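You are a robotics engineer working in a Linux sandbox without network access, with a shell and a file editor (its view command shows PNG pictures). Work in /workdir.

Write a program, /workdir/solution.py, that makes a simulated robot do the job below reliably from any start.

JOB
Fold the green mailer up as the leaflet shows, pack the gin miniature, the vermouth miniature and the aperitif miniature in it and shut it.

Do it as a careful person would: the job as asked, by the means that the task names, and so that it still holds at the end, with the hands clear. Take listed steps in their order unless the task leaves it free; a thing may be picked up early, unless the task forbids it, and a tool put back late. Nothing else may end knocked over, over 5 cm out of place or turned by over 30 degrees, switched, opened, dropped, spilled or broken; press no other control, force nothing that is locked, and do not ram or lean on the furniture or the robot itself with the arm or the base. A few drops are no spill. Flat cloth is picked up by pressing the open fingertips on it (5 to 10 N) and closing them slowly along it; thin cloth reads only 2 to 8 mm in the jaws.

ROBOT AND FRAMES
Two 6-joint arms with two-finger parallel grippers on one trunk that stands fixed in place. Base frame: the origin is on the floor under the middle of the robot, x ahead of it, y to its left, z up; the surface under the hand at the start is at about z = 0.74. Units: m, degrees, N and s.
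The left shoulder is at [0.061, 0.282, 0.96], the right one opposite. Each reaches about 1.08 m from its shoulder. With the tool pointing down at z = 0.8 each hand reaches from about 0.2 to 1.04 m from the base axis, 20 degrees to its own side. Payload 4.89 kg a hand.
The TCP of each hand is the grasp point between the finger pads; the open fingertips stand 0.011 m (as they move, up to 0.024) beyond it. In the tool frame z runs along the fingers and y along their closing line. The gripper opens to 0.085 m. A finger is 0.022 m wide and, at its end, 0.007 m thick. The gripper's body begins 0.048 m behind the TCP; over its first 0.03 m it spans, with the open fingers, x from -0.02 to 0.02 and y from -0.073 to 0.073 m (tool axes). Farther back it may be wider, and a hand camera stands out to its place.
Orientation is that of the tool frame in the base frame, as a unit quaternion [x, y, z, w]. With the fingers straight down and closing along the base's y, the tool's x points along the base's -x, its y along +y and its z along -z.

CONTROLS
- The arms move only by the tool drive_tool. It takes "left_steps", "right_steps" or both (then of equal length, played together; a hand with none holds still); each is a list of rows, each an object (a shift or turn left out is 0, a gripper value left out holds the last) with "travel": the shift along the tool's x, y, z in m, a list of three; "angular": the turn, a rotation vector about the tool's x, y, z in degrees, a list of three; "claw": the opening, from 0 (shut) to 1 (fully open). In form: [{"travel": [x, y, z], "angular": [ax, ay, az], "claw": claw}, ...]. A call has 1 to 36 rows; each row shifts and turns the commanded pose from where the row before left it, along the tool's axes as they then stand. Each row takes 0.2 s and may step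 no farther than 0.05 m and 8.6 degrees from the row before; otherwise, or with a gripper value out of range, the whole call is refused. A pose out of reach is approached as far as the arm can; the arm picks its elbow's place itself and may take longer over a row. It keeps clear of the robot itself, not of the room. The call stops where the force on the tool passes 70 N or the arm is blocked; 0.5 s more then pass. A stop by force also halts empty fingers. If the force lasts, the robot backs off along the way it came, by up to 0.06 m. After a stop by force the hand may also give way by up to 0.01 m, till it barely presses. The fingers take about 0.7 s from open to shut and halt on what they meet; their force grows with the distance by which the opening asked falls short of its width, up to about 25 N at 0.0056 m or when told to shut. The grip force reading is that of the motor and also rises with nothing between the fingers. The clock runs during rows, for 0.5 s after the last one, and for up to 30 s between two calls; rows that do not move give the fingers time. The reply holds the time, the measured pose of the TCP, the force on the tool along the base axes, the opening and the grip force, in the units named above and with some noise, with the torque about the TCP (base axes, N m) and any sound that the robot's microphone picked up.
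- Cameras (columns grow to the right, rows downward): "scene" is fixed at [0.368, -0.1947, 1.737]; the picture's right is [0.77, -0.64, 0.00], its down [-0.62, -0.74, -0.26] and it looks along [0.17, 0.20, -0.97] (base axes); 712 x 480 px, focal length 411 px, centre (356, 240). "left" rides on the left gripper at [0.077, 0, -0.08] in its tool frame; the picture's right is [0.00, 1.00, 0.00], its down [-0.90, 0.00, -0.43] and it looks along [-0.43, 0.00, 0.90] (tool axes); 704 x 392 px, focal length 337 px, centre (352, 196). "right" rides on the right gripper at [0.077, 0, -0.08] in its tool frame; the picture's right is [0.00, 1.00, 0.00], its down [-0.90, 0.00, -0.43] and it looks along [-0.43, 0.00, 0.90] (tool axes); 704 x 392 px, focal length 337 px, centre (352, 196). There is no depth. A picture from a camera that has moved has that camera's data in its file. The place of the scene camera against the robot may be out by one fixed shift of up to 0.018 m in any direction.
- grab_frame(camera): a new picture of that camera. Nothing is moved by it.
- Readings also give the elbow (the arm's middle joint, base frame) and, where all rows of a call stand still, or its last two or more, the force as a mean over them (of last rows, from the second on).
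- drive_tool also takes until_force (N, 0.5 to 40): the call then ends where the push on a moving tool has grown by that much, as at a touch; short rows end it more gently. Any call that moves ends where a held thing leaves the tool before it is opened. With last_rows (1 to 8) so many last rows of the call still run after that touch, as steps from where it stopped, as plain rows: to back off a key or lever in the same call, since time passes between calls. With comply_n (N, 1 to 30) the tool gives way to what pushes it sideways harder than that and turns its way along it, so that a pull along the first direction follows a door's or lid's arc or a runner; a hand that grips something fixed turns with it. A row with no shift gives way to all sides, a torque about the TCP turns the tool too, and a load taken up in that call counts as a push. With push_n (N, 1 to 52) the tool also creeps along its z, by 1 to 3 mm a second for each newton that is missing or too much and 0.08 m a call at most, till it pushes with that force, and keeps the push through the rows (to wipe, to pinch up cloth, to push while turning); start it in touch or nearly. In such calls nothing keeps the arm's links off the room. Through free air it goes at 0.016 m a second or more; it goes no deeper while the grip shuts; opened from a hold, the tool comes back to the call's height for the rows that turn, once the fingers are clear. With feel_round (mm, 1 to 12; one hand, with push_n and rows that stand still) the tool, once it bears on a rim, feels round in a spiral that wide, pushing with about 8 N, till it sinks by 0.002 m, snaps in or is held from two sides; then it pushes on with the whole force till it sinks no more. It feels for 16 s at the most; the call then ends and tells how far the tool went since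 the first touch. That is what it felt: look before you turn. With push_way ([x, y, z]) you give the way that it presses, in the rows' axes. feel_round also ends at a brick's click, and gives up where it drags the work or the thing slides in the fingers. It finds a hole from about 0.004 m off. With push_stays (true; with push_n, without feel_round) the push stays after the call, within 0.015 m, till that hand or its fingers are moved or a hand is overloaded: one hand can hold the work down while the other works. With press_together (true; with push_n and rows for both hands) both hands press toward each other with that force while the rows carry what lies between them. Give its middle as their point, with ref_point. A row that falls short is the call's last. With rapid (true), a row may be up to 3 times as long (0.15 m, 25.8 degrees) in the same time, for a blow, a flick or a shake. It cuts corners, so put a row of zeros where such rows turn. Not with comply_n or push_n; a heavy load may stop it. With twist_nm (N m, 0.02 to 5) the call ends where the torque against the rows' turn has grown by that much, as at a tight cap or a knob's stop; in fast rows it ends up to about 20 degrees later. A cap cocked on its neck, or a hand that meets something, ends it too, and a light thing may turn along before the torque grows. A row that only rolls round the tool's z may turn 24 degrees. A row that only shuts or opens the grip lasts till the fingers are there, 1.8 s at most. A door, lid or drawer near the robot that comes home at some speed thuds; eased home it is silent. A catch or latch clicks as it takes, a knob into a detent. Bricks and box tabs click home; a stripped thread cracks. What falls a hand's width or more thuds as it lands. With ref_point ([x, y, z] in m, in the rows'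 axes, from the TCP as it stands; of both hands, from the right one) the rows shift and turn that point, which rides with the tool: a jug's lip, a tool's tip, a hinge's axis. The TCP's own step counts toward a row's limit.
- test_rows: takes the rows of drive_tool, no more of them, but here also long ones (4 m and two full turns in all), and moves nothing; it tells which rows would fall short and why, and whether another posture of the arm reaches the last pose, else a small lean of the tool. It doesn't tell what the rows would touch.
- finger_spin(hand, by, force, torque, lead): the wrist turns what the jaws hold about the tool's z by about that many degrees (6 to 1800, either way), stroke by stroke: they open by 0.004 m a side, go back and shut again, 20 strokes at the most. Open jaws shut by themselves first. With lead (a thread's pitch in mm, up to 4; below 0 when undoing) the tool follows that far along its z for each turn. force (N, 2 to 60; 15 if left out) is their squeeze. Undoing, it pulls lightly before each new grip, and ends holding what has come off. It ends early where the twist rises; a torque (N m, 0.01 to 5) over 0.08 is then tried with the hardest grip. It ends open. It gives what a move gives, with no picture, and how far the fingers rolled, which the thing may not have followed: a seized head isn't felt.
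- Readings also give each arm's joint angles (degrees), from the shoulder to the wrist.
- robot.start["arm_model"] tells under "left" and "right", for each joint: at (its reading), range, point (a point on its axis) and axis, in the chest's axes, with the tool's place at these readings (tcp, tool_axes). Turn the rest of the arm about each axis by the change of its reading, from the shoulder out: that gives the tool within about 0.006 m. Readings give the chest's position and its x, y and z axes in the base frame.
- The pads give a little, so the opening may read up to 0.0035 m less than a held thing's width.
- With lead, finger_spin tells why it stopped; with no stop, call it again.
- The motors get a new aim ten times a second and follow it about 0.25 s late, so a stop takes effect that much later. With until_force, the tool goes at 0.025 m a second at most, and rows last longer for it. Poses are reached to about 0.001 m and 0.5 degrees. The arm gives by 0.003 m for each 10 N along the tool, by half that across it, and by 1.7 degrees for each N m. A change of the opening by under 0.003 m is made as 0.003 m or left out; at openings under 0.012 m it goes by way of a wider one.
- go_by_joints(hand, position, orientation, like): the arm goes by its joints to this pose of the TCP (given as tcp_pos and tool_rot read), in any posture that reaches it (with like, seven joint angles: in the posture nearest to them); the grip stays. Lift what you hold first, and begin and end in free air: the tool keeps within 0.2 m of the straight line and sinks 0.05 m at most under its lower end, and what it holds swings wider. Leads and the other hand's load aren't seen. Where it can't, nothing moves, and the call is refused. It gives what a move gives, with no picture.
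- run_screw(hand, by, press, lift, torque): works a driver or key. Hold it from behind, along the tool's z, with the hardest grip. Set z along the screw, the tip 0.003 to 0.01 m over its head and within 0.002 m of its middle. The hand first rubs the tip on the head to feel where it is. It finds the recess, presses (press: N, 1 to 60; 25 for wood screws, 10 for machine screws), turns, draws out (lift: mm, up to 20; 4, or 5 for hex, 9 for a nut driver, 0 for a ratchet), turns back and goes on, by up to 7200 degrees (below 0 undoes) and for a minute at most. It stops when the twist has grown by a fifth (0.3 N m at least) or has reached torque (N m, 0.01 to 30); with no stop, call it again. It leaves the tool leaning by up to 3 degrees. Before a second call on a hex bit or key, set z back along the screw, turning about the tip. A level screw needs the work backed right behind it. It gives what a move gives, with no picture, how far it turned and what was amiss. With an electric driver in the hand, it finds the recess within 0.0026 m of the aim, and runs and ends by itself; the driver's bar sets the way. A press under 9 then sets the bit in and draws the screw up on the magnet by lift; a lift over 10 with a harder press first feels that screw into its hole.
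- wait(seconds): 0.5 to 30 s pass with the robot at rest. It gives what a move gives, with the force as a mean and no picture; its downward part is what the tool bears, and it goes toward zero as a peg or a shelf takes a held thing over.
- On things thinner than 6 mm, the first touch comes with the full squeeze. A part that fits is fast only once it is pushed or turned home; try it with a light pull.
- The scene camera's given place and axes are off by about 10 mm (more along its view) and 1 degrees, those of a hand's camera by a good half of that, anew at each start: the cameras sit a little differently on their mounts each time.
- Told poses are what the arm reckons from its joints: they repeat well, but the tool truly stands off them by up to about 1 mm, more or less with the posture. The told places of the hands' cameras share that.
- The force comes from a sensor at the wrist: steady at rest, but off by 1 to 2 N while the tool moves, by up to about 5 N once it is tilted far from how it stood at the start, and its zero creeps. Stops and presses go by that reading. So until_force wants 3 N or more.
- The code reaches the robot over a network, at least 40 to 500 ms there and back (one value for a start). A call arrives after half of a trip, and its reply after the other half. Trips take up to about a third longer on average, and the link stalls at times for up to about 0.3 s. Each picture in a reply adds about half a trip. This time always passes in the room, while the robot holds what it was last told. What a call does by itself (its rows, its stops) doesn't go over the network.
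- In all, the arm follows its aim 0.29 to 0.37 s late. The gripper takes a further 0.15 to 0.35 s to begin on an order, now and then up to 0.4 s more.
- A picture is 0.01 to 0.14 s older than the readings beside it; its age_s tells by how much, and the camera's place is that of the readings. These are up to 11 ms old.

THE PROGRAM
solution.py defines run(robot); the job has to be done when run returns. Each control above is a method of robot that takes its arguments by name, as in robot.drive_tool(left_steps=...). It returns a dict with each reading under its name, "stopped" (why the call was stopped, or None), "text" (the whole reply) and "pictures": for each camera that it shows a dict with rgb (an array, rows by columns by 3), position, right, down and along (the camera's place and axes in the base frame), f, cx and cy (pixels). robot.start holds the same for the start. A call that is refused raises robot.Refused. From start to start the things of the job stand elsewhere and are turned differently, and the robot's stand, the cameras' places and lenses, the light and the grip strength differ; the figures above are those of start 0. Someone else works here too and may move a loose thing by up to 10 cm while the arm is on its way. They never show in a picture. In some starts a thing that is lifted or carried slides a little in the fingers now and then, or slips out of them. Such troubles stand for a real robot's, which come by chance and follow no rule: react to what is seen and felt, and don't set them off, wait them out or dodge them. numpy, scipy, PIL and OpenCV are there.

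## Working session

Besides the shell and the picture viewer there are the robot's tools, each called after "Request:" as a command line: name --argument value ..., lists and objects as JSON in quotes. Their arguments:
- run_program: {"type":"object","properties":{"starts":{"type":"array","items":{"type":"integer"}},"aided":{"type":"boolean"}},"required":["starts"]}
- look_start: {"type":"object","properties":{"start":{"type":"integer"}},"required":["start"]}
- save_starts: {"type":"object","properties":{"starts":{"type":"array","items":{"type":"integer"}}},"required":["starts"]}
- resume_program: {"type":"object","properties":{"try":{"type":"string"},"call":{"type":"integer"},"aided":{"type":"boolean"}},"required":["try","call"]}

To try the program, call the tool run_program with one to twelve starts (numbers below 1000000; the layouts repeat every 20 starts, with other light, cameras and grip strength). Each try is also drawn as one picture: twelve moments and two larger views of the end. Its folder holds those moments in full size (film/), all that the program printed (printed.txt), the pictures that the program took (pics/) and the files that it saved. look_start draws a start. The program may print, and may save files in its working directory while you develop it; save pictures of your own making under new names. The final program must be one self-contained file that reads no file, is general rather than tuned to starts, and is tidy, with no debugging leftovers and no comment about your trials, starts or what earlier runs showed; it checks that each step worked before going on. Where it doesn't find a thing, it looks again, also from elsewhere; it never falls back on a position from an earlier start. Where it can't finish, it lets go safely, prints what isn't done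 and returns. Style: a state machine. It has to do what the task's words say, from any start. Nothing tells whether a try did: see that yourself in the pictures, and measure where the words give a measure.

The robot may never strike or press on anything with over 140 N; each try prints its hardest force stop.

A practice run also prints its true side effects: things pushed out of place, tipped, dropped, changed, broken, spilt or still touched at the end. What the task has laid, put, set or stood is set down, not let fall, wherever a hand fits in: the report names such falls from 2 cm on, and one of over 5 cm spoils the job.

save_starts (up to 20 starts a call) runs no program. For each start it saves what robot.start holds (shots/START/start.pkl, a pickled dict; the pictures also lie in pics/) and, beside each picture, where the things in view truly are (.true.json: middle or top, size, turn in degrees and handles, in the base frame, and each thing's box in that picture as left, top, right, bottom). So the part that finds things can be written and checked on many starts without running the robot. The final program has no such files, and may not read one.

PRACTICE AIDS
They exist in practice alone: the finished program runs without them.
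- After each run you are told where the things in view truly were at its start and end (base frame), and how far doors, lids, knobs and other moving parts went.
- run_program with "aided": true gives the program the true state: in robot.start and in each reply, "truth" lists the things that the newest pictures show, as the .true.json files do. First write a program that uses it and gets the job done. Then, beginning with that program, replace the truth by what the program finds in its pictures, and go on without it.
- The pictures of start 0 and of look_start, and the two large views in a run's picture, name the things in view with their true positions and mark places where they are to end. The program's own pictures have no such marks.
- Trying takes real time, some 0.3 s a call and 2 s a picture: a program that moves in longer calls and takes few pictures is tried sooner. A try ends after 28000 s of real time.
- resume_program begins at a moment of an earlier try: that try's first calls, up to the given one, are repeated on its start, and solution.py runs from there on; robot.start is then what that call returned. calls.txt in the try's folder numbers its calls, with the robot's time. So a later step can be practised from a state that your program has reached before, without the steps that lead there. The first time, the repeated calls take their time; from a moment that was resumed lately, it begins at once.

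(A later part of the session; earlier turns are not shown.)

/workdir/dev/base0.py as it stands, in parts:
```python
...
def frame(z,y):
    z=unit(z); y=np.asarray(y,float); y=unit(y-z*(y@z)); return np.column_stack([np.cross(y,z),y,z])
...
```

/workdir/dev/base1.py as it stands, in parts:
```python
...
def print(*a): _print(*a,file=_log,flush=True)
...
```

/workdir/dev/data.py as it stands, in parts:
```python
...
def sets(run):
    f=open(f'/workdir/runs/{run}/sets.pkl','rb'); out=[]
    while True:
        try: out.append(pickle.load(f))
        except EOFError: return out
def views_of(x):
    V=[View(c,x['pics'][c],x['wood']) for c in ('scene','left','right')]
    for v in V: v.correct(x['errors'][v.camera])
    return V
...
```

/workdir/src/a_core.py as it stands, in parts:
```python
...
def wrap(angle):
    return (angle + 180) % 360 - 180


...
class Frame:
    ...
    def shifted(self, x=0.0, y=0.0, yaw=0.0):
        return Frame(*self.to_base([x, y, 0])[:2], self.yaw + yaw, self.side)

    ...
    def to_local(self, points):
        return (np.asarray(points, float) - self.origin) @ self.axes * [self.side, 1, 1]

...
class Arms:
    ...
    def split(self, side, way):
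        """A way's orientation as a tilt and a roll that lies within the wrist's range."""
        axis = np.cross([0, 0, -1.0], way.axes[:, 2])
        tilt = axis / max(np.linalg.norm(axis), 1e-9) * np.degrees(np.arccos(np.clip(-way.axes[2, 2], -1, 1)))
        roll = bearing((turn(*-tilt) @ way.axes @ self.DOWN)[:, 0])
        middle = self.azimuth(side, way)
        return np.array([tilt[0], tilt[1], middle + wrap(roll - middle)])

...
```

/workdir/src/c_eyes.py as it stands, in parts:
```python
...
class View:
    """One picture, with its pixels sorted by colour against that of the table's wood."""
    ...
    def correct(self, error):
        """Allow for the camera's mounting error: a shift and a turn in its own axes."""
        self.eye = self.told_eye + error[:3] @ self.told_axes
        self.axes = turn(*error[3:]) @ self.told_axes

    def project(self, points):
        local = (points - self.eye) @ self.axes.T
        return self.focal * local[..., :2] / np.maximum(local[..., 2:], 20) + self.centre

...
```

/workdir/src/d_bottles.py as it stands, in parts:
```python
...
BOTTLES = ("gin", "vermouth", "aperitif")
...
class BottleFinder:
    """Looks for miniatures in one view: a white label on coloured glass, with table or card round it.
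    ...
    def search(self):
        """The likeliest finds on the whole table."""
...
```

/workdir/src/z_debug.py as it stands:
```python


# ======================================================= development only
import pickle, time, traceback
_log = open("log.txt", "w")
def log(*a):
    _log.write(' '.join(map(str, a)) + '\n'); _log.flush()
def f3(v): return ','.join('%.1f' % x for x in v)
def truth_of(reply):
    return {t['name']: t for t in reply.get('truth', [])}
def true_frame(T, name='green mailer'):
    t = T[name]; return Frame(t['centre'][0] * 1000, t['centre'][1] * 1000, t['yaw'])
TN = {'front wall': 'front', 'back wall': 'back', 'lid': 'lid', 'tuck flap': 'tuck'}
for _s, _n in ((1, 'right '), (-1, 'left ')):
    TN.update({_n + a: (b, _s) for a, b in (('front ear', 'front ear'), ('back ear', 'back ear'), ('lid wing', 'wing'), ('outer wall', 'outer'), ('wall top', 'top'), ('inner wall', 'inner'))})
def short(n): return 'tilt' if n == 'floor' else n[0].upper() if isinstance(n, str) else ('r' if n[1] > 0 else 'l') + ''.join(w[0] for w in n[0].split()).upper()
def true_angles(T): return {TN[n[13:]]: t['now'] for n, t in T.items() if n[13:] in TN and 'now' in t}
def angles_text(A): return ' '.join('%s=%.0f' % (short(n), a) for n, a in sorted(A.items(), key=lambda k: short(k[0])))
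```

Request:
run_program --starts '[23,24,26,27,33,35]' --aided true

```text
start 23: the program ran to its end; ended at 833 s after 358 calls; force stops 0; side effects: none; picture: runs/086_start23/film.png
truly, at the start (base frame, m): green mailer middle [0.505, -0.021, 0.742], turned -110.0 degrees; gin miniature middle [0.519, 0.224, 0.752], turned -88.0 degrees; green mailer inside top [0.509, -0.022, 0.743], turned -110.0 degrees; vermouth miniature middle [0.743, 0.168, 0.75], turned -28.0 degrees; aperitif miniature middle [0.635, -0.398, 0.75], turned 66.0 degrees; green mailer right lid wing middle [0.64, -0.183, 0.742], turned to -0.0 degrees (shut 90.0, open 0.0); green mailer right back ear middle [0.55, -0.161, 0.742], turned to -0.0 degrees (shut 90.0, open 0.0); green mailer left inner wall middle [0.573, 0.164, 0.742], turned to -0.0 degrees (shut 90.0, open 0.0); green mailer left wall top middle [0.561, 0.131, 0.742], turned to -0.0 degrees (shut 90.0, open 0.0); green mailer left front ear middle [0.46, 0.119, 0.741], turned to -0.0 degrees (shut 90.0, open 0.0); green mailer lid middle [0.676, -0.083, 0.742], turned to 0.0 degrees (shut 90.0, open 0.0); green mailer left outer wall middle [0.549, 0.097, 0.742], turned to 0.0 degrees (shut 90.0, open 0.0); green mailer tuck flap middle [0.757, -0.113, 0.741], turned to 0.0 degrees (shut 90.0, open 0.0); green mailer back wall middle [0.591, -0.052, 0.742], turned to -0.0 degrees (shut 90.0, open 0.0); green mailer right wall top middle [0.45, -0.173, 0.742], turned to -0.0 degrees (shut 90.0, open 0.0); green mailer right outer wall middle [0.462, -0.139, 0.742], turned to -0.0 degrees (shut 90.0, open 0.0)
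truly, at the end (base frame, m): green mailer left wall top middle [0.552, 0.089, 0.807], turned to 88.7 degrees (shut 90.0, open 0.0); green mailer right wall top middle [0.561, -0.091, 0.807], turned to 89.1 degrees (shut 90.0, open 0.0); green mailer left outer wall middle [0.552, 0.093, 0.774], turned to 89.6 degrees (shut 90.0, open 0.0); green mailer right outer wall middle [0.561, -0.094, 0.774], turned to 89.6 degrees (shut 90.0, open 0.0); green mailer left lid wing middle [0.553, 0.081, 0.78], turned to 90.8 degrees (shut 90.0, open 0.0); green mailer left inner wall middle [0.552, 0.086, 0.775], turned to 90.7 degrees (shut 90.0, open 0.0); green mailer right lid wing middle [0.562, -0.083, 0.78], turned to 89.1 degrees (shut 90.0, open 0.0); green mailer right inner wall middle [0.561, -0.087, 0.775], turned to 90.2 degrees (shut 90.0, open 0.0); copper tray middle [0.595, 0.445, 0.751], turned -90.0 degrees; green mailer lid middle [0.557, -0.001, 0.804], turned to 91.5 degrees (shut 90.0, open 0.0); green mailer back wall middle [0.615, 0.002, 0.774], turned to 90.8 degrees (shut 90.0, open 0.0); green mailer front wall middle [0.497, -0.004, 0.774], turned to 89.5 degrees (shut 90.0, open 0.0)
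truly, parts that move: green mailer right lid wing turns from 90 (shut) to 0 (open) degrees: -0 at the start, -0 to 172 on the way, 89.1 at the end; green mailer right back ear turns from 90 (shut) to 0 (open) degrees: -0 at the start, -26.1 to 160.3 on the way, 89.5 at the end; green mailer left inner wall turns from 90 (shut) to 0 (open) degrees: -0 at the start, -0 to 110.4 on the way, 90.7 at the end; green mailer left wall top turns from 90 (shut) to 0 (open) degrees: -0 at the start, -0 to 99.4 on the way, 88.7 at the end; green mailer left front ear turns from 90 (shut) to 0 (open) degrees: -0 at the start, -28.1 to 162.5 on the way, 89.5 at the end; green mailer lid turns from 90 (shut) to 0 (open) degrees: 0 at the start, -4.5 to 91.5 on the way, 91.5 at the end; green mailer left outer wall turns from 90 (shut) to 0 (open) degrees: 0 at the start, -0.1 to 90.4 on the way, 89.6 at the end; green mailer tuck flap turns from 90 (shut) to 0 (open) degrees: 0 at the start, 0 to 105.7 on the way, 88.1 at the end

start 24: the program ran to its end; ended at 964 s after 409 calls; force stops 0; side effects: none; picture: runs/086_start24/film.png
truly, at the start (base frame, m): green mailer middle [0.572, 0.037, 0.742], turned 39.0 degrees; gin miniature middle [0.445, 0.37, 0.75], turned 98.0 degrees; green mailer inside top [0.57, 0.04, 0.743], turned 39.0 degrees; vermouth miniature middle [0.657, 0.295, 0.75], turned 10.0 degrees; aperitif miniature middle [0.556, -0.213, 0.75], turned 114.0 degrees; green mailer left front ear middle [0.538, -0.107, 0.742], turned to -0.0 degrees (shut 90.0, open 0.0); green mailer front wall middle [0.629, -0.034, 0.742], turned to -0.0 degrees (shut 90.0, open 0.0); green mailer right lid wing middle [0.54, 0.245, 0.742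], turned to -0.0 degrees (shut 90.0, open 0.0); copper tray middle [0.545, 0.595, 0.751], turned -90.0 degrees; green mailer left outer wall middle [0.474, -0.043, 0.742], turned to 0.0 degrees (shut 90.0, open 0.0); green mailer left wall top middle [0.446, -0.065, 0.742], turned to -0.0 degrees (shut 90.0, open 0.0); green mailer right back ear middle [0.606, 0.18, 0.742], turned to -0.0 degrees (shut 90.0, open 0.0); green mailer left inner wall middle [0.419, -0.087, 0.742], turned to -0.0 degrees (shut 90.0, open 0.0); green mailer tuck flap middle [0.404, 0.245, 0.741], turned to 0.0 degrees (shut 90.0, open 0.0); green mailer right front ear middle [0.719, 0.04, 0.742], turned to -0.0 degrees (shut 90.0, open 0.0); green mailer lid middle [0.458, 0.178, 0.742], turned to -0.0 degrees (shut 90.0, open 0.0)
truly, at the end (base frame, m): green mailer middle [0.511, 0.006, 0.741], turned -84.0 degrees; green mailer right wall top middle [0.521, -0.084, 0.807], turned to 88.7 degrees (shut 90.0, open 0.0); green mailer left wall top middle [0.501, 0.096, 0.807], turned to 89.9 degrees (shut 90.0, open 0.0); green mailer right outer wall middle [0.521, -0.087, 0.774], turned to 89.6 degrees (shut 90.0, open 0.0); green mailer left outer wall middle [0.501, 0.099, 0.774], turned to 89.6 degrees (shut 90.0, open 0.0); green mailer right lid wing middle [0.521, -0.075, 0.78], turned to 91.1 degrees (shut 90.0, open 0.0); green mailer right inner wall middle [0.521, -0.08, 0.775], turned to 90.6 degrees (shut 90.0, open 0.0); green mailer left lid wing middle [0.503, 0.087, 0.78], turned to 91.1 degrees (shut 90.0, open 0.0); green mailer left inner wall middle [0.502, 0.092, 0.775], turned to 89.5 degrees (shut 90.0, open 0.0); green mailer lid middle [0.512, 0.006,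 0.804], turned to 91.5 degrees (shut 90.0, open 0.0); green mailer front wall middle [0.452, 0.0, 0.774], turned to 89.6 degrees (shut 90.0, open 0.0); green mailer back wall middle [0.569, 0.012, 0.774], turned to 90.8 degrees (shut 90.0, open 0.0); copper tray middle [0.545, 0.595, 0.751], turned -90.0 degrees; mailer leaflet middle [0.898, 0.156, 0.873], turned -79.0 degrees
truly, parts that move: green mailer left front ear turns from 90 (shut) to 0 (open) degrees: -0 at the start, -28.5 to 163.7 on the way, 89.5 at the end; green mailer front wall turns from 90 (shut) to 0 (open) degrees: -0 at the start, -0 to 148.6 on the way, 89.6 at the end; green mailer right lid wing turns from 90 (shut) to 0 (open) degrees: -0 at the start, -0 to 172 on the way, 91.1 at the end; green mailer left outer wall turns from 90 (shut) to 0 (open) degrees: 0 at the start, -0.1 to 90.3 on the way, 89.6 at the end; green mailer left wall top turns from 90 (shut) to 0 (open) degrees: -0 at the start, -0 to 99.4 on the way, 89.9 at the end; green mailer right back ear turns from 90 (shut) to 0 (open) degrees: -0 at the start, -25.2 to 160.6 on the way, 89.5 at the end; green mailer left inner wall turns from 90 (shut) to 0 (open) degrees: -0 at the start, -0 to 97.9 on the way, 89.5 at the end; green mailer tuck flap turns from 90 (shut) to 0 (open) degrees: 0 at the start, 0 to 110.4 on the way, 88.1 at the end

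start 26: the program ran to its end; ended at 884 s after 389 calls; force stops 0; side effects: none; picture: runs/086_start26/film.png
truly, at the start (base frame, m): green mailer middle [0.376, 0.09, 0.742], turned -92.0 degrees; gin miniature middle [0.466, 0.321, 0.751], turned 108.0 degrees; green mailer inside top [0.38, 0.09, 0.743], turned -92.0 degrees; vermouth miniature middle [0.626, 0.256, 0.75], turned 167.0 degrees; aperitif miniature middle [0.676, -0.292, 0.75], turned 174.0 degrees; green mailer right lid wing middle [0.554, -0.021, 0.741], turned to 0.0 degrees (shut 90.0, open 0.0); green mailer right back ear middle [0.462, -0.028, 0.742], turned to 0.0 degrees (shut 90.0, open 0.0); copper tray middle [0.495, 0.545, 0.751], turned -90.0 degrees; green mailer lid middle [0.557, 0.085, 0.741], turned to -0.0 degrees (shut 90.0, open 0.0); green mailer right wall top middle [0.371, -0.071, 0.742], turned to -0.0 degrees (shut 90.0, open 0.0); green mailer tuck flap middle [0.643, 0.082, 0.741], turned to -0.0 degrees (shut 90.0, open 0.0); green mailer right inner wall middle [0.37, -0.107, 0.742], turned to -0.0 degrees (shut 90.0, open 0.0); green mailer right outer wall middle [0.372, -0.036, 0.742], turned to -0.0 degrees (shut 90.0, open 0.0); green mailer back wall middle [0.467, 0.088, 0.741], turned to 0.0 degrees (shut 90.0, open 0.0); mailer leaflet middle [0.871, -0.036, 0.873], turned -96.0 degrees; green mailer left lid wing middle [0.561, 0.191, 0.741], turned to -0.0 degrees (shut 90.0, open 0.0)
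truly, at the end (base frame, m): green mailer right wall top middle [0.471, -0.086, 0.807], turned to 89.6 degrees (shut 90.0, open 0.0); green mailer left wall top middle [0.46, 0.094, 0.806], turned to 90.5 degrees (shut 90.0, open 0.0); green mailer right outer wall middle [0.471, -0.089, 0.774], turned to 89.6 degrees (shut 90.0, open 0.0); green mailer left outer wall middle [0.46, 0.097, 0.774], turned to 89.6 degrees (shut 90.0, open 0.0); green mailer right lid wing middle [0.471, -0.077, 0.78], turned to 91.2 degrees (shut 90.0, open 0.0); green mailer right inner wall middle [0.471, -0.082, 0.775], turned to 89.7 degrees (shut 90.0, open 0.0); green mailer left lid wing middle [0.461, 0.086, 0.78], turned to 89.6 degrees (shut 90.0, open 0.0); green mailer left inner wall middle [0.46, 0.09, 0.774], turned to 88.8 degrees (shut 90.0, open 0.0); green mailer lid middle [0.466, 0.004, 0.804], turned to 91.5 degrees (shut 90.0, open 0.0); green mailer front wall middle [0.406, 0.0, 0.774], turned to 89.6 degrees (shut 90.0, open 0.0); green mailer back wall middle [0.524, 0.007, 0.774], turned to 90.8 degrees (shut 90.0, open 0.0); copper tray middle [0.495, 0.545, 0.751], turned -90.0 degrees
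truly, parts that move: green mailer right lid wing turns from 90 (shut) to 0 (open) degrees: 0 at the start, 0 to 172 on the way, 91.2 at the end; green mailer right back ear turns from 90 (shut) to 0 (open) degrees: 0 at the start, -24.8 to 160.6 on the way, 89.5 at the end; green mailer lid turns from 90 (shut) to 0 (open) degrees: -0 at the start, -4.7 to 91.5 on the way, 91.5 at the end; green mailer right wall top turns from 90 (shut) to 0 (open) degrees: -0 at the start, -0 to 98.9 on the way, 89.6 at the end; green mailer tuck flap turns from 90 (shut) to 0 (open) degrees: -0 at the start, -0 to 108.7 on the way, 88.1 at the end; green mailer right inner wall turns from 90 (shut) to 0 (open) degrees: -0 at the start, -0 to 110.3 on the way, 89.7 at the end; green mailer right outer wall turns from 90 (shut) to 0 (open) degrees: -0 at the start, -0 to 90.4 on the way, 89.6 at the end; green mailer back wall turns from 90 (shut) to 0 (open) degrees: 0 at the start, 0 to 146.7 on the way, 90.8 at the end

start 27: the program ran to its end; ended at 956 s after 373 calls; force stops 0; side effects: none; picture: runs/086_start27/film.png
truly, at the start (base frame, m): green mailer middle [0.495, -0.011, 0.741], turned -80.0 degrees; gin miniature middle [0.49, 0.281, 0.75], turned 144.0 degrees; green mailer inside top [0.499, -0.011, 0.743], turned -80.0 degrees; vermouth miniature middle [0.733, 0.264, 0.75], turned 19.0 degrees; aperitif miniature middle [0.593, -0.362, 0.75], turned -90.0 degrees; green mailer right inner wall middle [0.53, -0.205, 0.741], turned to 0.0 degrees (shut 90.0, open 0.0); green mailer right wall top middle [0.524, -0.171, 0.741], turned to 0.0 degrees (shut 90.0, open 0.0); green mailer right outer wall middle [0.518, -0.135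, 0.741], turned to -0.0 degrees (shut 90.0, open 0.0); green mailer right back ear middle [0.605, -0.11, 0.741], turned to 0.0 degrees (shut 90.0, open 0.0); copper tray middle [0.595, 0.495, 0.751], turned -90.0 degrees; green mailer right front ear middle [0.427, -0.142, 0.741], turned to -0.0 degrees (shut 90.0, open 0.0); green mailer right lid wing middle [0.693, -0.084, 0.741], turned to 0.0 degrees (shut 90.0, open 0.0); green mailer left lid wing middle [0.656, 0.125, 0.741], turned to 0.0 degrees (shut 90.0, open 0.0); green mailer left back ear middle [0.564, 0.119, 0.741], turned to 0.0 degrees (shut 90.0, open 0.0); green mailer back wall middle [0.586, 0.005, 0.741], turned to -0.0 degrees (shut 90.0, open 0.0); green mailer left inner wall middle [0.461, 0.183, 0.741], turned to 0.0 degrees (shut 90.0, open 0.0)
truly, at the end (base frame, m): green mailer middle [0.552, 0.006, 0.741], turned -86.0 degrees; green mailer right wall top middle [0.559, -0.084, 0.807], turned to 87.4 degrees (shut 90.0, open 0.0); green mailer left wall top middle [0.545, 0.096, 0.807], turned to 89.2 degrees (shut 90.0, open 0.0); green mailer right outer wall middle [0.559, -0.087, 0.774], turned to 89.6 degrees (shut 90.0, open 0.0); green mailer left outer wall middle [0.545, 0.1, 0.774], turned to 89.6 degrees (shut 90.0, open 0.0); green mailer right inner wall middle [0.559, -0.08, 0.775], turned to 91.9 degrees (shut 90.0, open 0.0); green mailer right lid wing middle [0.559, -0.074, 0.78], turned to 93.4 degrees (shut 90.0, open 0.0); green mailer left lid wing middle [0.547, 0.087, 0.78], turned to 92.0 degrees (shut 90.0, open 0.0); green mailer left inner wall middle [0.546, 0.092, 0.775], turned to 90.2 degrees (shut 90.0, open 0.0); green mailer lid middle [0.553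, 0.006, 0.804], turned to 91.5 degrees (shut 90.0, open 0.0); green mailer front wall middle [0.493, 0.002, 0.774], turned to 89.6 degrees (shut 90.0, open 0.0); green mailer back wall middle [0.61, 0.011, 0.774], turned to 90.8 degrees (shut 90.0, open 0.0); copper tray middle [0.595, 0.495, 0.751], turned -90.0 degrees
truly, parts that move: green mailer right inner wall turns from 90 (shut) to 0 (open) degrees: 0 at the start, 0 to 99.2 on the way, 91.9 at the end; green mailer right wall top turns from 90 (shut) to 0 (open) degrees: 0 at the start, 0 to 99.3 on the way, 87.4 at the end; green mailer right outer wall turns from 90 (shut) to 0 (open) degrees: -0 at the start, -0 to 90.4 on the way, 89.6 at the end; green mailer right back ear turns from 90 (shut) to 0 (open) degrees: 0 at the start, -24.2 to 158.7 on the way, 89.5 at the end; green mailer right front ear turns from 90 (shut) to 0 (open) degrees: -0 at the start, -27.8 to 163.7 on the way, 89.5 at the end; green mailer right lid wing turns from 90 (shut) to 0 (open) degrees: 0 at the start, 0 to 172 on the way, 93.4 at the end; green mailer left lid wing turns from 90 (shut) to 0 (open) degrees: 0 at the start, 0 to 172 on the way, 92 at the end; green mailer left back ear turns from 90 (shut) to 0 (open) degrees: 0 at the start, -24.2 to 159.5 on the way, 89.5 at the end

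start 33: the program ran to its end; ended at 202 s after 120 calls; force stops 0; side effects: none; picture: runs/086_start33/film.png
truly, at the start (base frame, m): green mailer middle [0.745, -0.091, 0.742], turned 83.0 degrees; gin miniature middle [0.658, 0.134, 0.75], turned -125.0 degrees; green mailer inside top [0.741, -0.091, 0.743], turned 83.0 degrees; vermouth miniature middle [0.874, 0.263, 0.75], turned 71.0 degrees; aperitif miniature middle [0.556, -0.328, 0.75], turned 170.0 degrees; green mailer left inner wall middle [0.72, -0.287, 0.742], turned to -0.0 degrees (shut 90.0, open 0.0); green mailer left wall top middle [0.725, -0.252, 0.742], turned to -0.0 degrees (shut 90.0, open 0.0); green mailer left outer wall middle [0.729, -0.216, 0.742], turned to 0.0 degrees (shut 90.0, open 0.0); green mailer right lid wing middle [0.577, 0.037, 0.742], turned to -0.0 degrees (shut 90.0, open 0.0); green mailer left back ear middle [0.641, -0.195, 0.742], turned to -0.0 degrees (shut 90.0, open 0.0); green mailer left front ear middle [0.82, -0.218, 0.742], turned to -0.0 degrees (shut 90.0, open 0.0); green mailer right back ear middle [0.669, 0.035, 0.742], turned to -0.0 degrees (shut 90.0, open 0.0); green mailer right inner wall middle [0.769, 0.104, 0.742], turned to -0.0 degrees (shut 90.0, open 0.0); green mailer right wall top middle [0.764, 0.069, 0.742], turned to -0.0 degrees (shut 90.0, open 0.0); green mailer left lid wing middle [0.551, -0.174, 0.742], turned to -0.0 degrees (shut 90.0, open 0.0); green mailer right outer wall middle [0.76, 0.034, 0.742], turned to 0.0 degrees (shut 90.0, open 0.0)
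truly, at the end (base frame, m): green mailer middle [0.745, -0.091, 0.742], turned 83.0 degrees; gin miniature middle [0.706, -0.414, 0.75], turned 91.0 degrees; green mailer inside top [0.741, -0.091, 0.743], turned 83.0 degrees; vermouth miniature middle [0.874, 0.263, 0.75], turned 71.0 degrees; aperitif miniature middle [0.556, -0.328, 0.75], turned 170.0 degrees; copper tray middle [0.645, 0.445, 0.751], turned -90.0 degrees
truly, parts that move: green mailer left inner wall turns from 90 (shut) to 0 (open) degrees: -0 at the start, -0 to -0 on the way, -0 at the end; green mailer left wall top turns from 90 (shut) to 0 (open) degrees: -0 at the start, -0 to -0 on the way, -0 at the end; green mailer left outer wall turns from 90 (shut) to 0 (open) degrees: 0 at the start, 0 to 0 on the way, 0 at the end; green mailer right lid wing turns from 90 (shut) to 0 (open) degrees: -0 at the start, -0 to -0 on the way, -0 at the end; green mailer left back ear turns from 90 (shut) to 0 (open) degrees: -0 at the start, -0 to -0 on the way, -0 at the end; green mailer left front ear turns from 90 (shut) to 0 (open) degrees: -0 at the start, -0 to -0 on the way, -0 at the end; green mailer right back ear turns from 90 (shut) to 0 (open) degrees: -0 at the start, -0 to -0 on the way, -0 at the end; green mailer right inner wall turns from 90 (shut) to 0 (open) degrees: -0 at the start, -0 to -0 on the way, -0 at the end

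start 35: the program ran to its end; ended at 837 s after 378 calls; force stops 0; side effects: none; picture: runs/086_start35/film.png
truly, at the start (base frame, m): green mailer middle [0.725, -0.017, 0.742], turned -156.0 degrees; gin miniature middle [0.521, 0.192, 0.75], turned 178.0 degrees; green mailer inside top [0.726, -0.02, 0.743], turned -156.0 degrees; vermouth miniature middle [0.711, 0.308, 0.75], turned 38.0 degrees; aperitif miniature middle [0.585, -0.199, 0.75], turned 53.0 degrees; green mailer right back ear middle [0.654, -0.146, 0.742], turned to -0.0 degrees (shut 90.0, open 0.0); green mailer right inner wall middle [0.544, -0.096, 0.742], turned to 0.1 degrees (shut 90.0, open 0.0); green mailer right lid wing middle [0.7, -0.226, 0.742], turned to 0.0 degrees (shut 90.0, open 0.0); green mailer right wall top middle [0.576, -0.082, 0.742], turned to 0.1 degrees (shut 90.0, open 0.0); green mailer right outer wall middle [0.609, -0.067, 0.742], turned to 0.2 degrees (shut 90.0, open 0.0); green mailer back wall middle [0.761, -0.101, 0.742], turned to -0.0 degrees (shut 90.0, open 0.0); green mailer lid middle [0.797, -0.183, 0.742], turned to 0.0 degrees (shut 90.0, open 0.0); green mailer right front ear middle [0.582, 0.019, 0.742], turned to -0.0 degrees (shut 90.0, open 0.0); green mailer tuck flap middle [0.832, -0.262, 0.742], turned to 0.0 degrees (shut 90.0, open 0.0); green mailer front wall middle [0.688, 0.067, 0.742], turned to 0.0 degrees (shut 90.0, open 0.0); green mailer left front ear middle [0.795, 0.112, 0.742], turned to 0.0 degrees (shut 90.0, open 0.0)
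truly, at the end (base frame, m): green mailer right wall top middle [0.661, -0.087, 0.807], turned to 85.5 degrees (shut 90.0, open 0.0); green mailer left wall top middle [0.655, 0.093, 0.807], turned to 85.5 degrees (shut 90.0, open 0.0); green mailer right outer wall middle [0.661, -0.09, 0.774], turned to 89.6 degrees (shut 90.0, open 0.0); green mailer right lid wing middle [0.662, -0.078, 0.78], turned to 90.9 degrees (shut 90.0, open 0.0); green mailer left outer wall middle [0.655, 0.097, 0.774], turned to 89.6 degrees (shut 90.0, open 0.0); green mailer right inner wall middle [0.661, -0.083, 0.775], turned to 93.8 degrees (shut 90.0, open 0.0); green mailer left lid wing middle [0.656, 0.086, 0.78], turned to 89.1 degrees (shut 90.0, open 0.0); green mailer left inner wall middle [0.655, 0.09, 0.775], turned to 93.8 degrees (shut 90.0, open 0.0); green mailer lid middle [0.659, 0.003, 0.804], turned to 91.5 degrees (shut 90.0, open 0.0); green mailer front wall middle [0.599, 0.001, 0.774], turned to 89.6 degrees (shut 90.0, open 0.0); green mailer back wall middle [0.717, 0.005, 0.774], turned to 90.8 degrees (shut 90.0, open 0.0); copper tray middle [0.695, 0.545, 0.751], turned -90.0 degrees; mailer leaflet middle [1.06, -0.109, 0.873], turned -87.0 degrees
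truly, parts that move: green mailer right back ear turns from 90 (shut) to 0 (open) degrees: -0 at the start, -21.7 to 160.3 on the way, 89.5 at the end; green mailer right inner wall turns from 90 (shut) to 0 (open) degrees: 0.1 at the start, 0 to 109.7 on the way, 93.8 at the end; green mailer right lid wing turns from 90 (shut) to 0 (open) degrees: 0 at the start, 0 to 172 on the way, 90.9 at the end; green mailer right wall top turns from 90 (shut) to 0 (open) degrees: 0.1 at the start, 0 to 98.8 on the way, 85.5 at the end; green mailer right outer wall turns from 90 (shut) to 0 (open) degrees: 0.2 at the start, -0 to 90.4 on the way, 89.6 at the end; green mailer back wall turns from 90 (shut) to 0 (open) degrees: -0 at the start, -0 to 145.5 on the way, 90.8 at the end; green mailer lid turns from 90 (shut) to 0 (open) degrees: 0 at the start, -4.7 to 91.5 on the way, 91.5 at the end; green mailer right front ear turns from 90 (shut) to 0 (open) degrees: -0 at the start, -27.8 to 162.6 on the way, 89.5 at the end
```

```bash
cd /workdir; dev/SS; cat runs/086_start33/log.txt | cut -c1-220 | head -60
```

```text
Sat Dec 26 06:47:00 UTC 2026
== 086_start23
END done t=832 {}
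== 086_start24
END done t=963 {'lay the blank square': 4}
== 086_start26
END done t=883 {'lay the blank square': 2}
== 086_start27
Setback while packing the miniatures: the vermouth miniature is not where it was
END done t=954 {'pack the vermouth miniature': 2}
== 086_start33
    aperitif->562,-293,350
Setback while laying the blank square: the aperitif miniature is not where it was
    aperitif->562,-293,350
Setback while laying the blank square: the aperitif miniature is not where it was
    aperitif->563,-294,346
Setback while laying the blank square: the aperitif miniature is not where it was
    aperitif->562,-292,350
Setback while laying the blank square: the aperitif miniature is not where it was
    aperitif->562,-293,350
Setback while laying the blank square: the aperitif miniature is not where it was
    aperitif->562,-293,350
Setback while laying the blank square: the aperitif miniature is not where it was
    aperitif->562,-293,350
Setback while laying the blank square: the aperitif miniature is not where it was
    aperitif->562,-293,350
Setback while laying the blank square: the aperitif miniature is not where it was
    aperitif->563,-292,-13
DEFEAT could not move the aperitif miniature out of the way
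END clear t=202 {'find the flat mailer': 1, 'move the gin miniature out of the way': 1, 'move the aperitif miniature out of the way': 9, 'get over its setbacks': 8}
== 086_start35
END done t=837 {}
#29 place 744,-90,83  || err 1.0,1.1,-0.1   
    aperitif->562,-293,350
Setback while laying the blank square: the aperitif miniature is not where it was
  #32 at r -237.0,155.6,54.4 F -0.3,-0.1,0.5 w78 | l 565.0,395.8,290.3 F -0.2,-0.1,0.7 w85  
#40 place 744,-90,83  || err 0.8,1.3,-0.1   
    aperitif->562,-293,350
Setback while laying the blank square: the aperitif miniature is not where it was
  #43 at r -235.8,156.7,54.4 F -0.8,0.0,0.2 w78 | l 565.9,396.4,289.7 F -0.3,-0.9,0.8 w85  
#51 place 744,-90,83  || err 0.9,1.1,-0.1   
    aperitif->563,-294,346
Setback while laying the blank square: the aperitif miniature is not where it was
  #54 at r -236.9,156.7,54.3 F -0.4,-0.2,0.5 w78 | l 565.6,396.4,290.5 F -0.1,0.1,0.8 w85  
#62 place 744,-90,83  || err 1.0,1.1,-0.1   
    aperitif->562,-292,350
Setback while laying the blank square: the aperitif miniature is not where it was
  #65 at r -235.4,156.9,55.4 F -0.2,-0.1,0.5 w78 | l 565.5,397.0,290.5 F -0.5,-0.1,0.4 w85  
#73 place 744,-90,83  || err 1.1,1.3,-0.1   
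    aperitif->562,-293,350
Setback while laying the blank square: the aperitif miniature is not where it was
  #76 at r -237.6,155.8,54.1 F -0.2,-0.7,0.2 w78 | l 564.9,396.4,289.4 F -0.6,0.2,0.8 w85  
#84 place 744,-90,83  || err 0.9,1.2,-0.1   
    aperitif->562,-293,350
Setback while laying the blank square: the aperitif miniature is not where it was
  #87 at r -234.9,157.6,55.2 F -0.7,-0.2,0.1 w78 | l 565.3,396.0,290.7 F -0.2,-0.1,0.7 w85  
#95 place 744,-90,83  || err 1.0,1.2,-0.1   
    aperitif->562,-293,350
Setback while laying the blank square: the aperitif miniature is not where it was
  #98 at r -236.9,154.7,55.5 F -0.3,-0.4,0.3 w78 | l 565.1,396.9,290.1 F -0.3,0.1,1.1 w85  
#106 place 744,-90,83  || err 1.1,1.2,-0.0   
    aperitif->562,-293,350
Setback while laying the blank square: the aperitif miniature is not where it was
  #109 at r -236.7,157.8,54.1 F -0.1,-0.6,0.6 w78 | l 565.9,396.1,290.0 F -0.4,0.1,0.3 w85  
#117 place 744,-90,83  || err 1.1,1.2,-0.0   
    aperitif->563,-292,-13
DEFEAT could not move the aperitif miniature out of the way
END clear t=202 {'find the flat mailer': 1, 'move the gin miniature out of the way': 1, 'move the aperitif miniature out of the way': 9, 'get over its setbacks': 8}
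```

View /workdir/runs/086_start33/film.png

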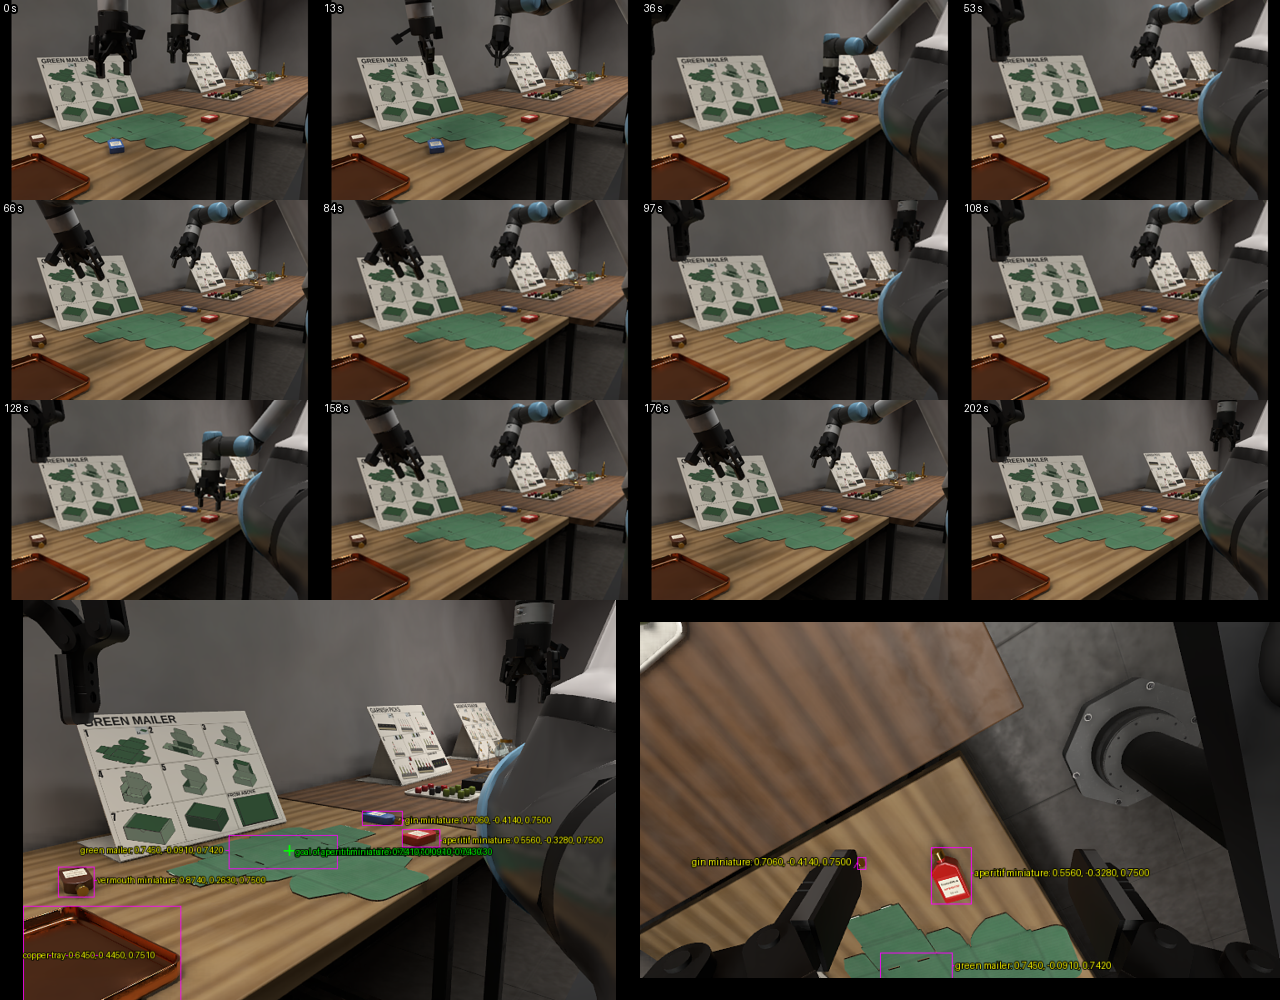

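```bash
cd /workdir; cat dev/data.py; cat > /tmp/t.py <<'E'
import sys,pickle; sys.path.insert(0,'dev')
import glob,numpy as np,cv2
exec(''.join(open(f).read() for f in sorted(glob.glob('src/[a-e]_*.py'))))
f=open('runs/086_start33/sets.pkl','rb'); s=pickle.load(f); s=pickle.load(f)
ims=[]
for c,p in s['pics'].items():
    v=View(c,p,s['wood']); v.correct(s['errors'][c])
    print(c,[(f.name,round(f.score,2),f.frame.xy.round().tolist(),round(f.frame.yaw)) for f in BottleFinder(v).search() if f.score>0.2])
    px=v.project(np.array([556,-328,760.])).astype(int)
    B=BottleFinder(v)
    x0,y0=np.clip(px-50,0,None)
    crop=lambda im: cv2.resize(np.uint8(im[y0:y0+100,x0:x0+100]) if im[y0:y0+100,x0:x0+100].size else np.zeros((5,5,3),np.uint8),(300,300),interpolation=cv2.INTER_NEAREST)
    m=np.dstack([B.masks['label'],B.masks['ring']*0.5,B.masks['glass']])*255
    ims.append(np.vstack([crop(p['rgb'][:,:,::-1]),crop(m)]))
cv2.imwrite('v/a.jpg',np.hstack(ims))
E
python3 /tmp/t.py
```

```text
import sys,pickle,glob,time,os,numpy as np
os.makedirs('/tmp/dry',exist_ok=True); os.chdir('/tmp/dry')
exec(''.join(open(f).read() for f in sorted(glob.glob('/workdir/src/[a-i]_*.py'))+['/workdir/src/z_debug.py']))
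np.set_printoptions(precision=1,suppress=True,linewidth=200)
def sets(run):
    f=open(f'/workdir/runs/{run}/sets.pkl','rb'); out=[]
    while True:
        try: out.append(pickle.load(f))
        except EOFError: return out
def views_of(x):
    V=[View(c,x['pics'][c],x['wood']) for c in ('scene','left','right')]
    for v in V: v.correct(x['errors'][v.camera])
    return V
def true_mailer(x): return Mailer(true_frame(x['truth']),true_angles(x['truth']))
def overlay(view,mailer,reach=0,gain=1.5):
    im=np.clip(view.rgb[:,:,::-1]*gain,0,255).astype(np.uint8).copy()
    if mailer:
        for n,o in OUTLINES.items(): cv2.polylines(im,[np.int32(np.round(8*np.clip(view.project(mailer.on_face(n,o,view.eye)),-3000,3000)))],True,(255,255,0),1,cv2.LINE_AA,3)
    if reach:
        for n,(p,nn,px) in view.edges(mailer,reach).items():
            for q in px: cv2.circle(im,(int(round(q[0])),int(round(q[1]))),1,(0,0,255),-1)
    return im
def crop(view,im,mailer,w=260,h=240):
    c=view.project(mailer.frame.to_base([0,20,60])); return cv2.getRectSubPix(im,(w,h),(float(c[0]),float(c[1])))
scene [('vermouth', np.float32(0.54), [868.0, 264.0], 71), ('aperitif', np.float32(0.58), [558.0, -292.0], 352), ('gin', np.float32(0.47), [704.0, -413.0], 92), ('aperitif', np.float32(0.58), [558.0, -292.0], 352), ('vermouth', np.float32(0.54), [868.0, 264.0], 71), ('gin', np.float32(0.51), [705.0, -403.0], 68), ('gin', np.float32(0.48), [706.0, -400.0], 59)]
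left [('aperitif', np.float32(0.71), [562.0, -293.0], 350), ('gin', np.float32(0.56), [703.0, -414.0], 92), ('aperitif', np.float32(0.71), [562.0, -293.0], 350), ('gin', np.float32(0.53), [704.0, -404.0], 70), ('gin', np.float32(0.56), [703.0, -414.0], 92), ('gin', np.float32(0.49), [715.0, -393.0], 31), ('aperitif', np.float32(0.71), [562.0, -293.0], 350)]
right [('vermouth', np.float32(0.37), [872.0, 233.0], 135), ('aperitif', np.float32(0.52), [562.0, -290.0], 349), ('vermouth', np.float32(0.37), [870.0, 234.0], 131), ('vermouth', np.float32(0.43), [870.0, 261.0], 68), ('vermouth', np.float32(0.36), [880.0, 230.0], 175), ('vermouth', np.float32(0.32), [712.0, 316.0], 230)]
```

View /workdir/v/a.jpg

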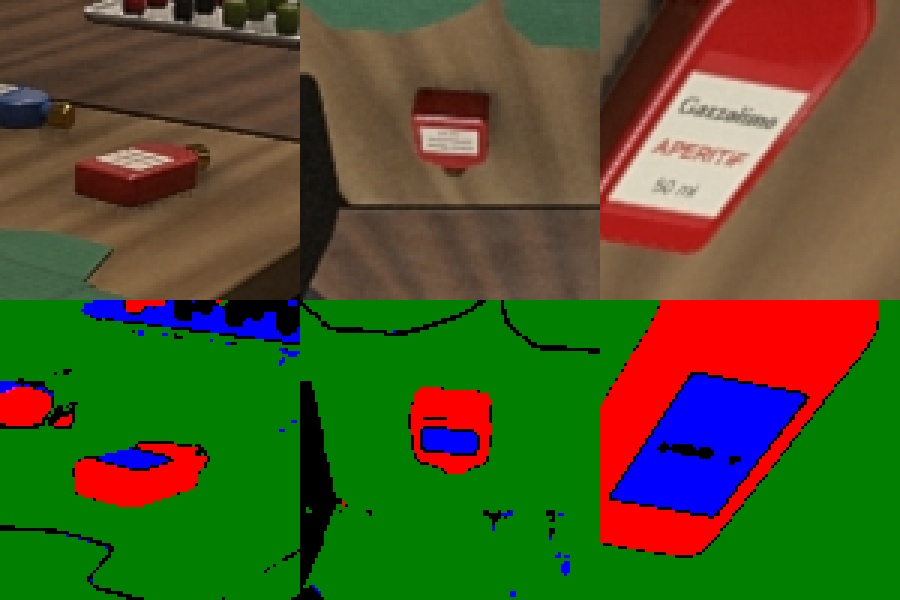

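```bash
cd /workdir; nproc; ls runs | tail -24 | tr '\n' ' '; cat > dev/vt11.py <<'E'
# far bottle finder against truth over recorded sets
import sys; sys.path.insert(0,'/workdir/dev')
from data import *
import data
from multiprocessing import Pool
if len(sys.argv)>1: exec(open(sys.argv[1]).read(), data.__dict__)
def one(run):
    out=[]
    S=[x for x in sets(run) if x['tag']!='confirm' and x['tag'] not in ('wings','lid')]
    for x in S[:4]+S[4::4]:
        V=views_of(x); F=[(v.camera,f) for v in V for f in data.BottleFinder(v).search()]
        M=true_frame(x['truth']) if 'green mailer' in x['truth'] else None
        for n in BOTTLES:
            if n+' miniature' not in x['truth'] or n in x['packed']: continue
            t=true_frame(x['truth'],n+' miniature')
            if M and np.all(abs(M.to_local(t.origin)[:2])<[95,60]): continue
            for cam in ('scene','left','right','all'):
                c=[f for k,f in F if f.name==n and cam in (k,'all') and f.score>0.3]
                if not c: out.append((run,x['n'],n,cam,0,-1,0,0)); continue
                f=max(c,key=lambda f:f.score)
                out.append((run,x['n'],n,cam,float(f.score),np.linalg.norm(f.frame.xy-t.xy),abs(wrap(f.frame.yaw-t.yaw)),np.linalg.norm(f.frame.shifted(0,-18.5).xy-t.shifted(0,-18.5).xy)))
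    return out
runs=[os.path.basename(os.path.dirname(p)) for p in sorted(glob.glob('/workdir/runs/08[0456]*/sets.pkl'))]
with Pool(8) as P: R=sum(P.map(one,runs),[])
for cam in ('scene','left','right','all'):
    r=[a for a in R if a[3]==cam]; seen=[a for a in r if a[5]>=0]
    good=[a for a in seen if a[5]<15 and a[6]<20]; bad=[a for a in seen if a not in good]
    print(cam,len(r),'seen',len(seen),'good',len(good),'med score %.2f'%np.median([a[4] for a in good]),'err %.1f'%np.median([a[5] for a in good]),'bad same label',sum(a[7]<20 for a in bad),'bad elsewhere',sum(a[7]>=20 for a in bad),'bad>0.65',sum(a[4]>.65 for a in bad),'good>0.65',sum(a[4]>.65 for a in good))
for a in [a for a in R if a[3]=='all' and not (0<=a[5]<15 and a[6]<20)][:25]: print(a[:3],np.round(a[4:],2).tolist())
E
time python3 dev/vt11.py
```

```text
2
078_start8 079_start2 080_start25 080_start29 080_start30 080_start31 080_start32 080_start34 081_start32 082_start32 083_start32 084_start21 084_start28 084_start36 084_start37 084_start38 084_start39 085_start20 086_start23 086_start24 086_start26 086_start27 086_start33 086_start35 scene 391 seen 304 good 279 med score 0.80 err 2.2 bad same label 25 bad elsewhere 0 bad>0.65 0 good>0.65 185
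left 391 seen 128 good 70 med score 0.54 err 3.1 bad same label 54 bad elsewhere 4 bad>0.65 7 good>0.65 14
right 391 seen 204 good 101 med score 0.55 err 7.1 bad same label 50 bad elsewhere 53 bad>0.65 1 good>0.65 17
all 391 seen 380 good 335 med score 0.76 err 2.7 bad same label 42 bad elsewhere 3 bad>0.65 6 good>0.65 205
('080_start25', 55, 'gin') [0.38, 16.49, 30.0, 9.36]
('080_start25', 65, 'gin') [0.51, 34.13, 177.75, 3.75]
('080_start25', 94, 'gin') [0.53, 34.13, 177.75, 3.75]
('080_start25', 161, 'gin') [0.5, 34.13, 177.75, 3.75]
('080_start25', 254, 'gin') [0.45, 34.59, 179.25, 3.37]
('080_start29', 29, 'vermouth') [0.39, 38.03, 144.0, 9.21]
('080_start29', 39, 'vermouth') [0.4, 40.99, 144.75, 10.0]
('080_start29', 67, 'vermouth') [0.39, 40.03, 143.25, 10.43]
('080_start29', 89, 'vermouth') [0, -1, 0, 0]
('080_start29', 104, 'vermouth') [0, -1, 0, 0]
('080_start29', 181, 'vermouth') [0, -1, 0, 0]
('080_start31', 82, 'vermouth') [0.4, 14.04, 21.75, 7.51]
('080_start31', 104, 'vermouth') [0.37, 39.63, 81.75, 16.6]
('080_start31', 270, 'vermouth') [0.41, 36.53, 80.25, 13.63]
('080_start34', 286, 'aperitif') [0.45, 32.5, 114.75, 2.71]
('084_start21', 46, 'aperitif') [0.51, 15.51, 18.75, 9.67]
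('084_start28', 65, 'vermouth') [0, -1, 0, 0]
('084_start28', 87, 'gin') [0.36, 31.48, 55.5, 16.23]
('084_start28', 87, 'vermouth') [0.37, 248.85, 39.75, 236.75]
('084_start28', 102, 'gin') [0.53, 23.05, 68.25, 2.36]
('084_start28', 102, 'vermouth') [0, -1, 0, 0]
('084_start28', 182, 'gin') [0.35, 31.78, 54.0, 16.51]
('084_start28', 182, 'vermouth') [0.37, 262.18, 48.75, 275.6]
('084_start36', 104, 'gin') [0.56, 33.53, 179.25, 3.72]
('084_start36', 170, 'gin') [0.56, 33.53, 179.25, 3.72]
real	1m14.586s
user	2m23.836s
sys	0m2.558s
```

```bash
cd /workdir; cat > /tmp/p1.py <<'E'
def bottle_parts():
    x, y = (grid.ravel() for grid in np.meshgrid(np.arange(-45, 46, 2.5), np.arange(-70, 71, 2.5)))
    outside = np.maximum(abs(x) - np.interp(y, [14.5, 28.5], [22, 7]), abs(y) - 48.5)
    label = (abs(x) < 16.5) & (abs(y + 18.5) < 18)
    points = np.c_[x, y, np.interp(y, [14.5, 28.5], [20, 16])]
    return {"label": points[label], "glass": points[(outside < 0) & ~label & (y < 30)],
            "ends": points[(outside < -1) & (abs(y) > 30)],
            "foot": points[(outside < -1) & (outside > -7) & (y < 20)] * [1, 1, 0.2],
            "ring": points[(outside > 4) & (outside < 10)],
            "flanks": points[(outside > 4) & (abs(x) < 23) & (abs(y - 38) < 11)]}
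BOTTLE_PARTS = bottle_parts()
_init = BottleFinder.__init__
def init(self, view, boxed=False):
    _init(self, view, boxed)
    if not boxed: self.masks['foot'] = self.masks['ends']
BottleFinder.__init__ = init
E
time python3 dev/vt11.py /tmp/p1.py | head -20
```

```text
scene 391 seen 296 good 273 med score 0.80 err 2.2 bad same label 23 bad elsewhere 0 bad>0.65 0 good>0.65 176
left 391 seen 118 good 73 med score 0.54 err 2.5 bad same label 45 bad elsewhere 0 bad>0.65 6 good>0.65 12
right 391 seen 133 good 103 med score 0.50 err 4.0 bad same label 22 bad elsewhere 8 bad>0.65 0 good>0.65 6
all 391 seen 364 good 333 med score 0.75 err 2.5 bad same label 30 bad elsewhere 1 bad>0.65 6 good>0.65 192
('080_start25', 65, 'gin') [0.51, 34.53, 179.25, 3.05]
('080_start25', 94, 'gin') [0.52, 34.53, 179.25, 3.05]
('080_start25', 161, 'gin') [0.5, 34.56, 180.0, 3.2]
('080_start25', 254, 'gin') [0.45, 34.56, 179.25, 3.36]
('080_start29', 29, 'vermouth') [0, -1, 0, 0]
('080_start29', 39, 'vermouth') [0, -1, 0, 0]
('080_start29', 67, 'vermouth') [0, -1, 0, 0]
('080_start29', 89, 'vermouth') [0, -1, 0, 0]
('080_start29', 104, 'vermouth') [0, -1, 0, 0]
('080_start29', 181, 'vermouth') [0, -1, 0, 0]
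('080_start31', 104, 'vermouth') [0, -1, 0, 0]
('080_start34', 286, 'aperitif') [0.39, 31.1, 113.25, 1.7]
('084_start21', 83, 'vermouth') [0, -1, 0, 0]
('084_start28', 65, 'vermouth') [0, -1, 0, 0]
('084_start28', 87, 'gin') [0, -1, 0, 0]
('084_start28', 87, 'vermouth') [0, -1, 0, 0]
real	1m20.856s
user	2m35.473s
sys	0m1.405s
```

```bash
cd /workdir; cat > /tmp/t.py <<'E'
import sys; sys.path.insert(0,'/workdir/dev')
from data import *
for p in sorted(glob.glob('/workdir/runs/08[0456]*/sets.pkl')):
    x=pickle.load(open(p,'rb')); c=x['pics']['scene']; print(p.split('/')[-2],np.round(np.array(c['position'])*1000).tolist(),np.round(c['along'],2).tolist(),round(c['f']),c['rgb'].shape, list(x['pics']))
E
python3 /tmp/t.py; ls shots | tr '\n' ' '
```

```text
080_start25 [218.0, 38.0, 1706.0] [0.37, -0.03, -0.93] 526 (480, 712, 3) ['scene', 'left', 'right']
080_start29 [430.0, 152.0, 1695.0] [0.24, -0.15, -0.96] 557 (480, 712, 3) ['scene', 'left', 'right']
080_start30 [485.0, 324.0, 1750.0] [0.13, -0.18, -0.98] 376 (480, 712, 3) ['scene', 'left', 'right']
080_start31 [451.0, 56.0, 1802.0] [0.08, 0.06, -1.0] 373 (480, 712, 3) ['scene', 'left', 'right']
080_start32 [253.0, 141.0, 1689.0] [0.35, -0.08, -0.93] 529 (480, 712, 3) ['scene', 'left', 'right']
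080_start34 [326.0, -268.0, 2058.0] [0.2, 0.19, -0.96] 659 (480, 712, 3) ['scene', 'left', 'right']
084_start21 [205.0, 151.0, 2103.0] [0.25, -0.1, -0.96] 659 (480, 712, 3) ['scene', 'left', 'right']
084_start28 [262.0, 158.0, 1711.0] [0.38, -0.12, -0.92] 596 (480, 712, 3) ['scene', 'left', 'right']
084_start36 [213.0, 91.0, 1737.0] [0.37, -0.17, -0.91] 544 (480, 712, 3) ['scene', 'left', 'right']
084_start37 [287.0, -135.0, 2096.0] [0.18, 0.11, -0.98] 659 (480, 712, 3) ['scene', 'left', 'right']
084_start38 [377.0, 270.0, 1776.0] [0.19, -0.16, -0.97] 442 (480, 712, 3) ['scene', 'left', 'right']
084_start39 [393.0, 152.0, 1781.0] [0.07, -0.02, -1.0] 420 (480, 712, 3) ['scene', 'left', 'right']
085_start20 [124.0, -115.0, 2032.0] [0.41, 0.06, -0.91] 659 (480, 712, 3) ['scene', 'left', 'right']
086_start23 [400.0, 54.0, 1758.0] [0.12, -0.05, -0.99] 418 (480, 712, 3) ['scene', 'left', 'right']
086_start24 [213.0, 81.0, 1688.0] [0.33, -0.03, -0.94] 510 (480, 712, 3) ['scene', 'left', 'right']
086_start26 [258.0, 254.0, 1787.0] [0.2, -0.19, -0.96] 480 (480, 712, 3) ['scene', 'left', 'right']
086_start27 [152.0, -167.0, 2055.0] [0.29, 0.17, -0.94] 659 (480, 712, 3) ['scene', 'left', 'right']
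086_start33 [111.0, 635.0, 1056.0] [0.59, -0.78, -0.21] 615 (480, 712, 3) ['scene', 'left', 'right']
086_start35 [470.0, 137.0, 1799.0] [0.12, -0.18, -0.98] 461 (480, 712, 3) ['scene', 'left', 'right']
0 1 10 11 12 13 14 15 16 17 18 19 2 3 4 5 6 7 8 9 
```

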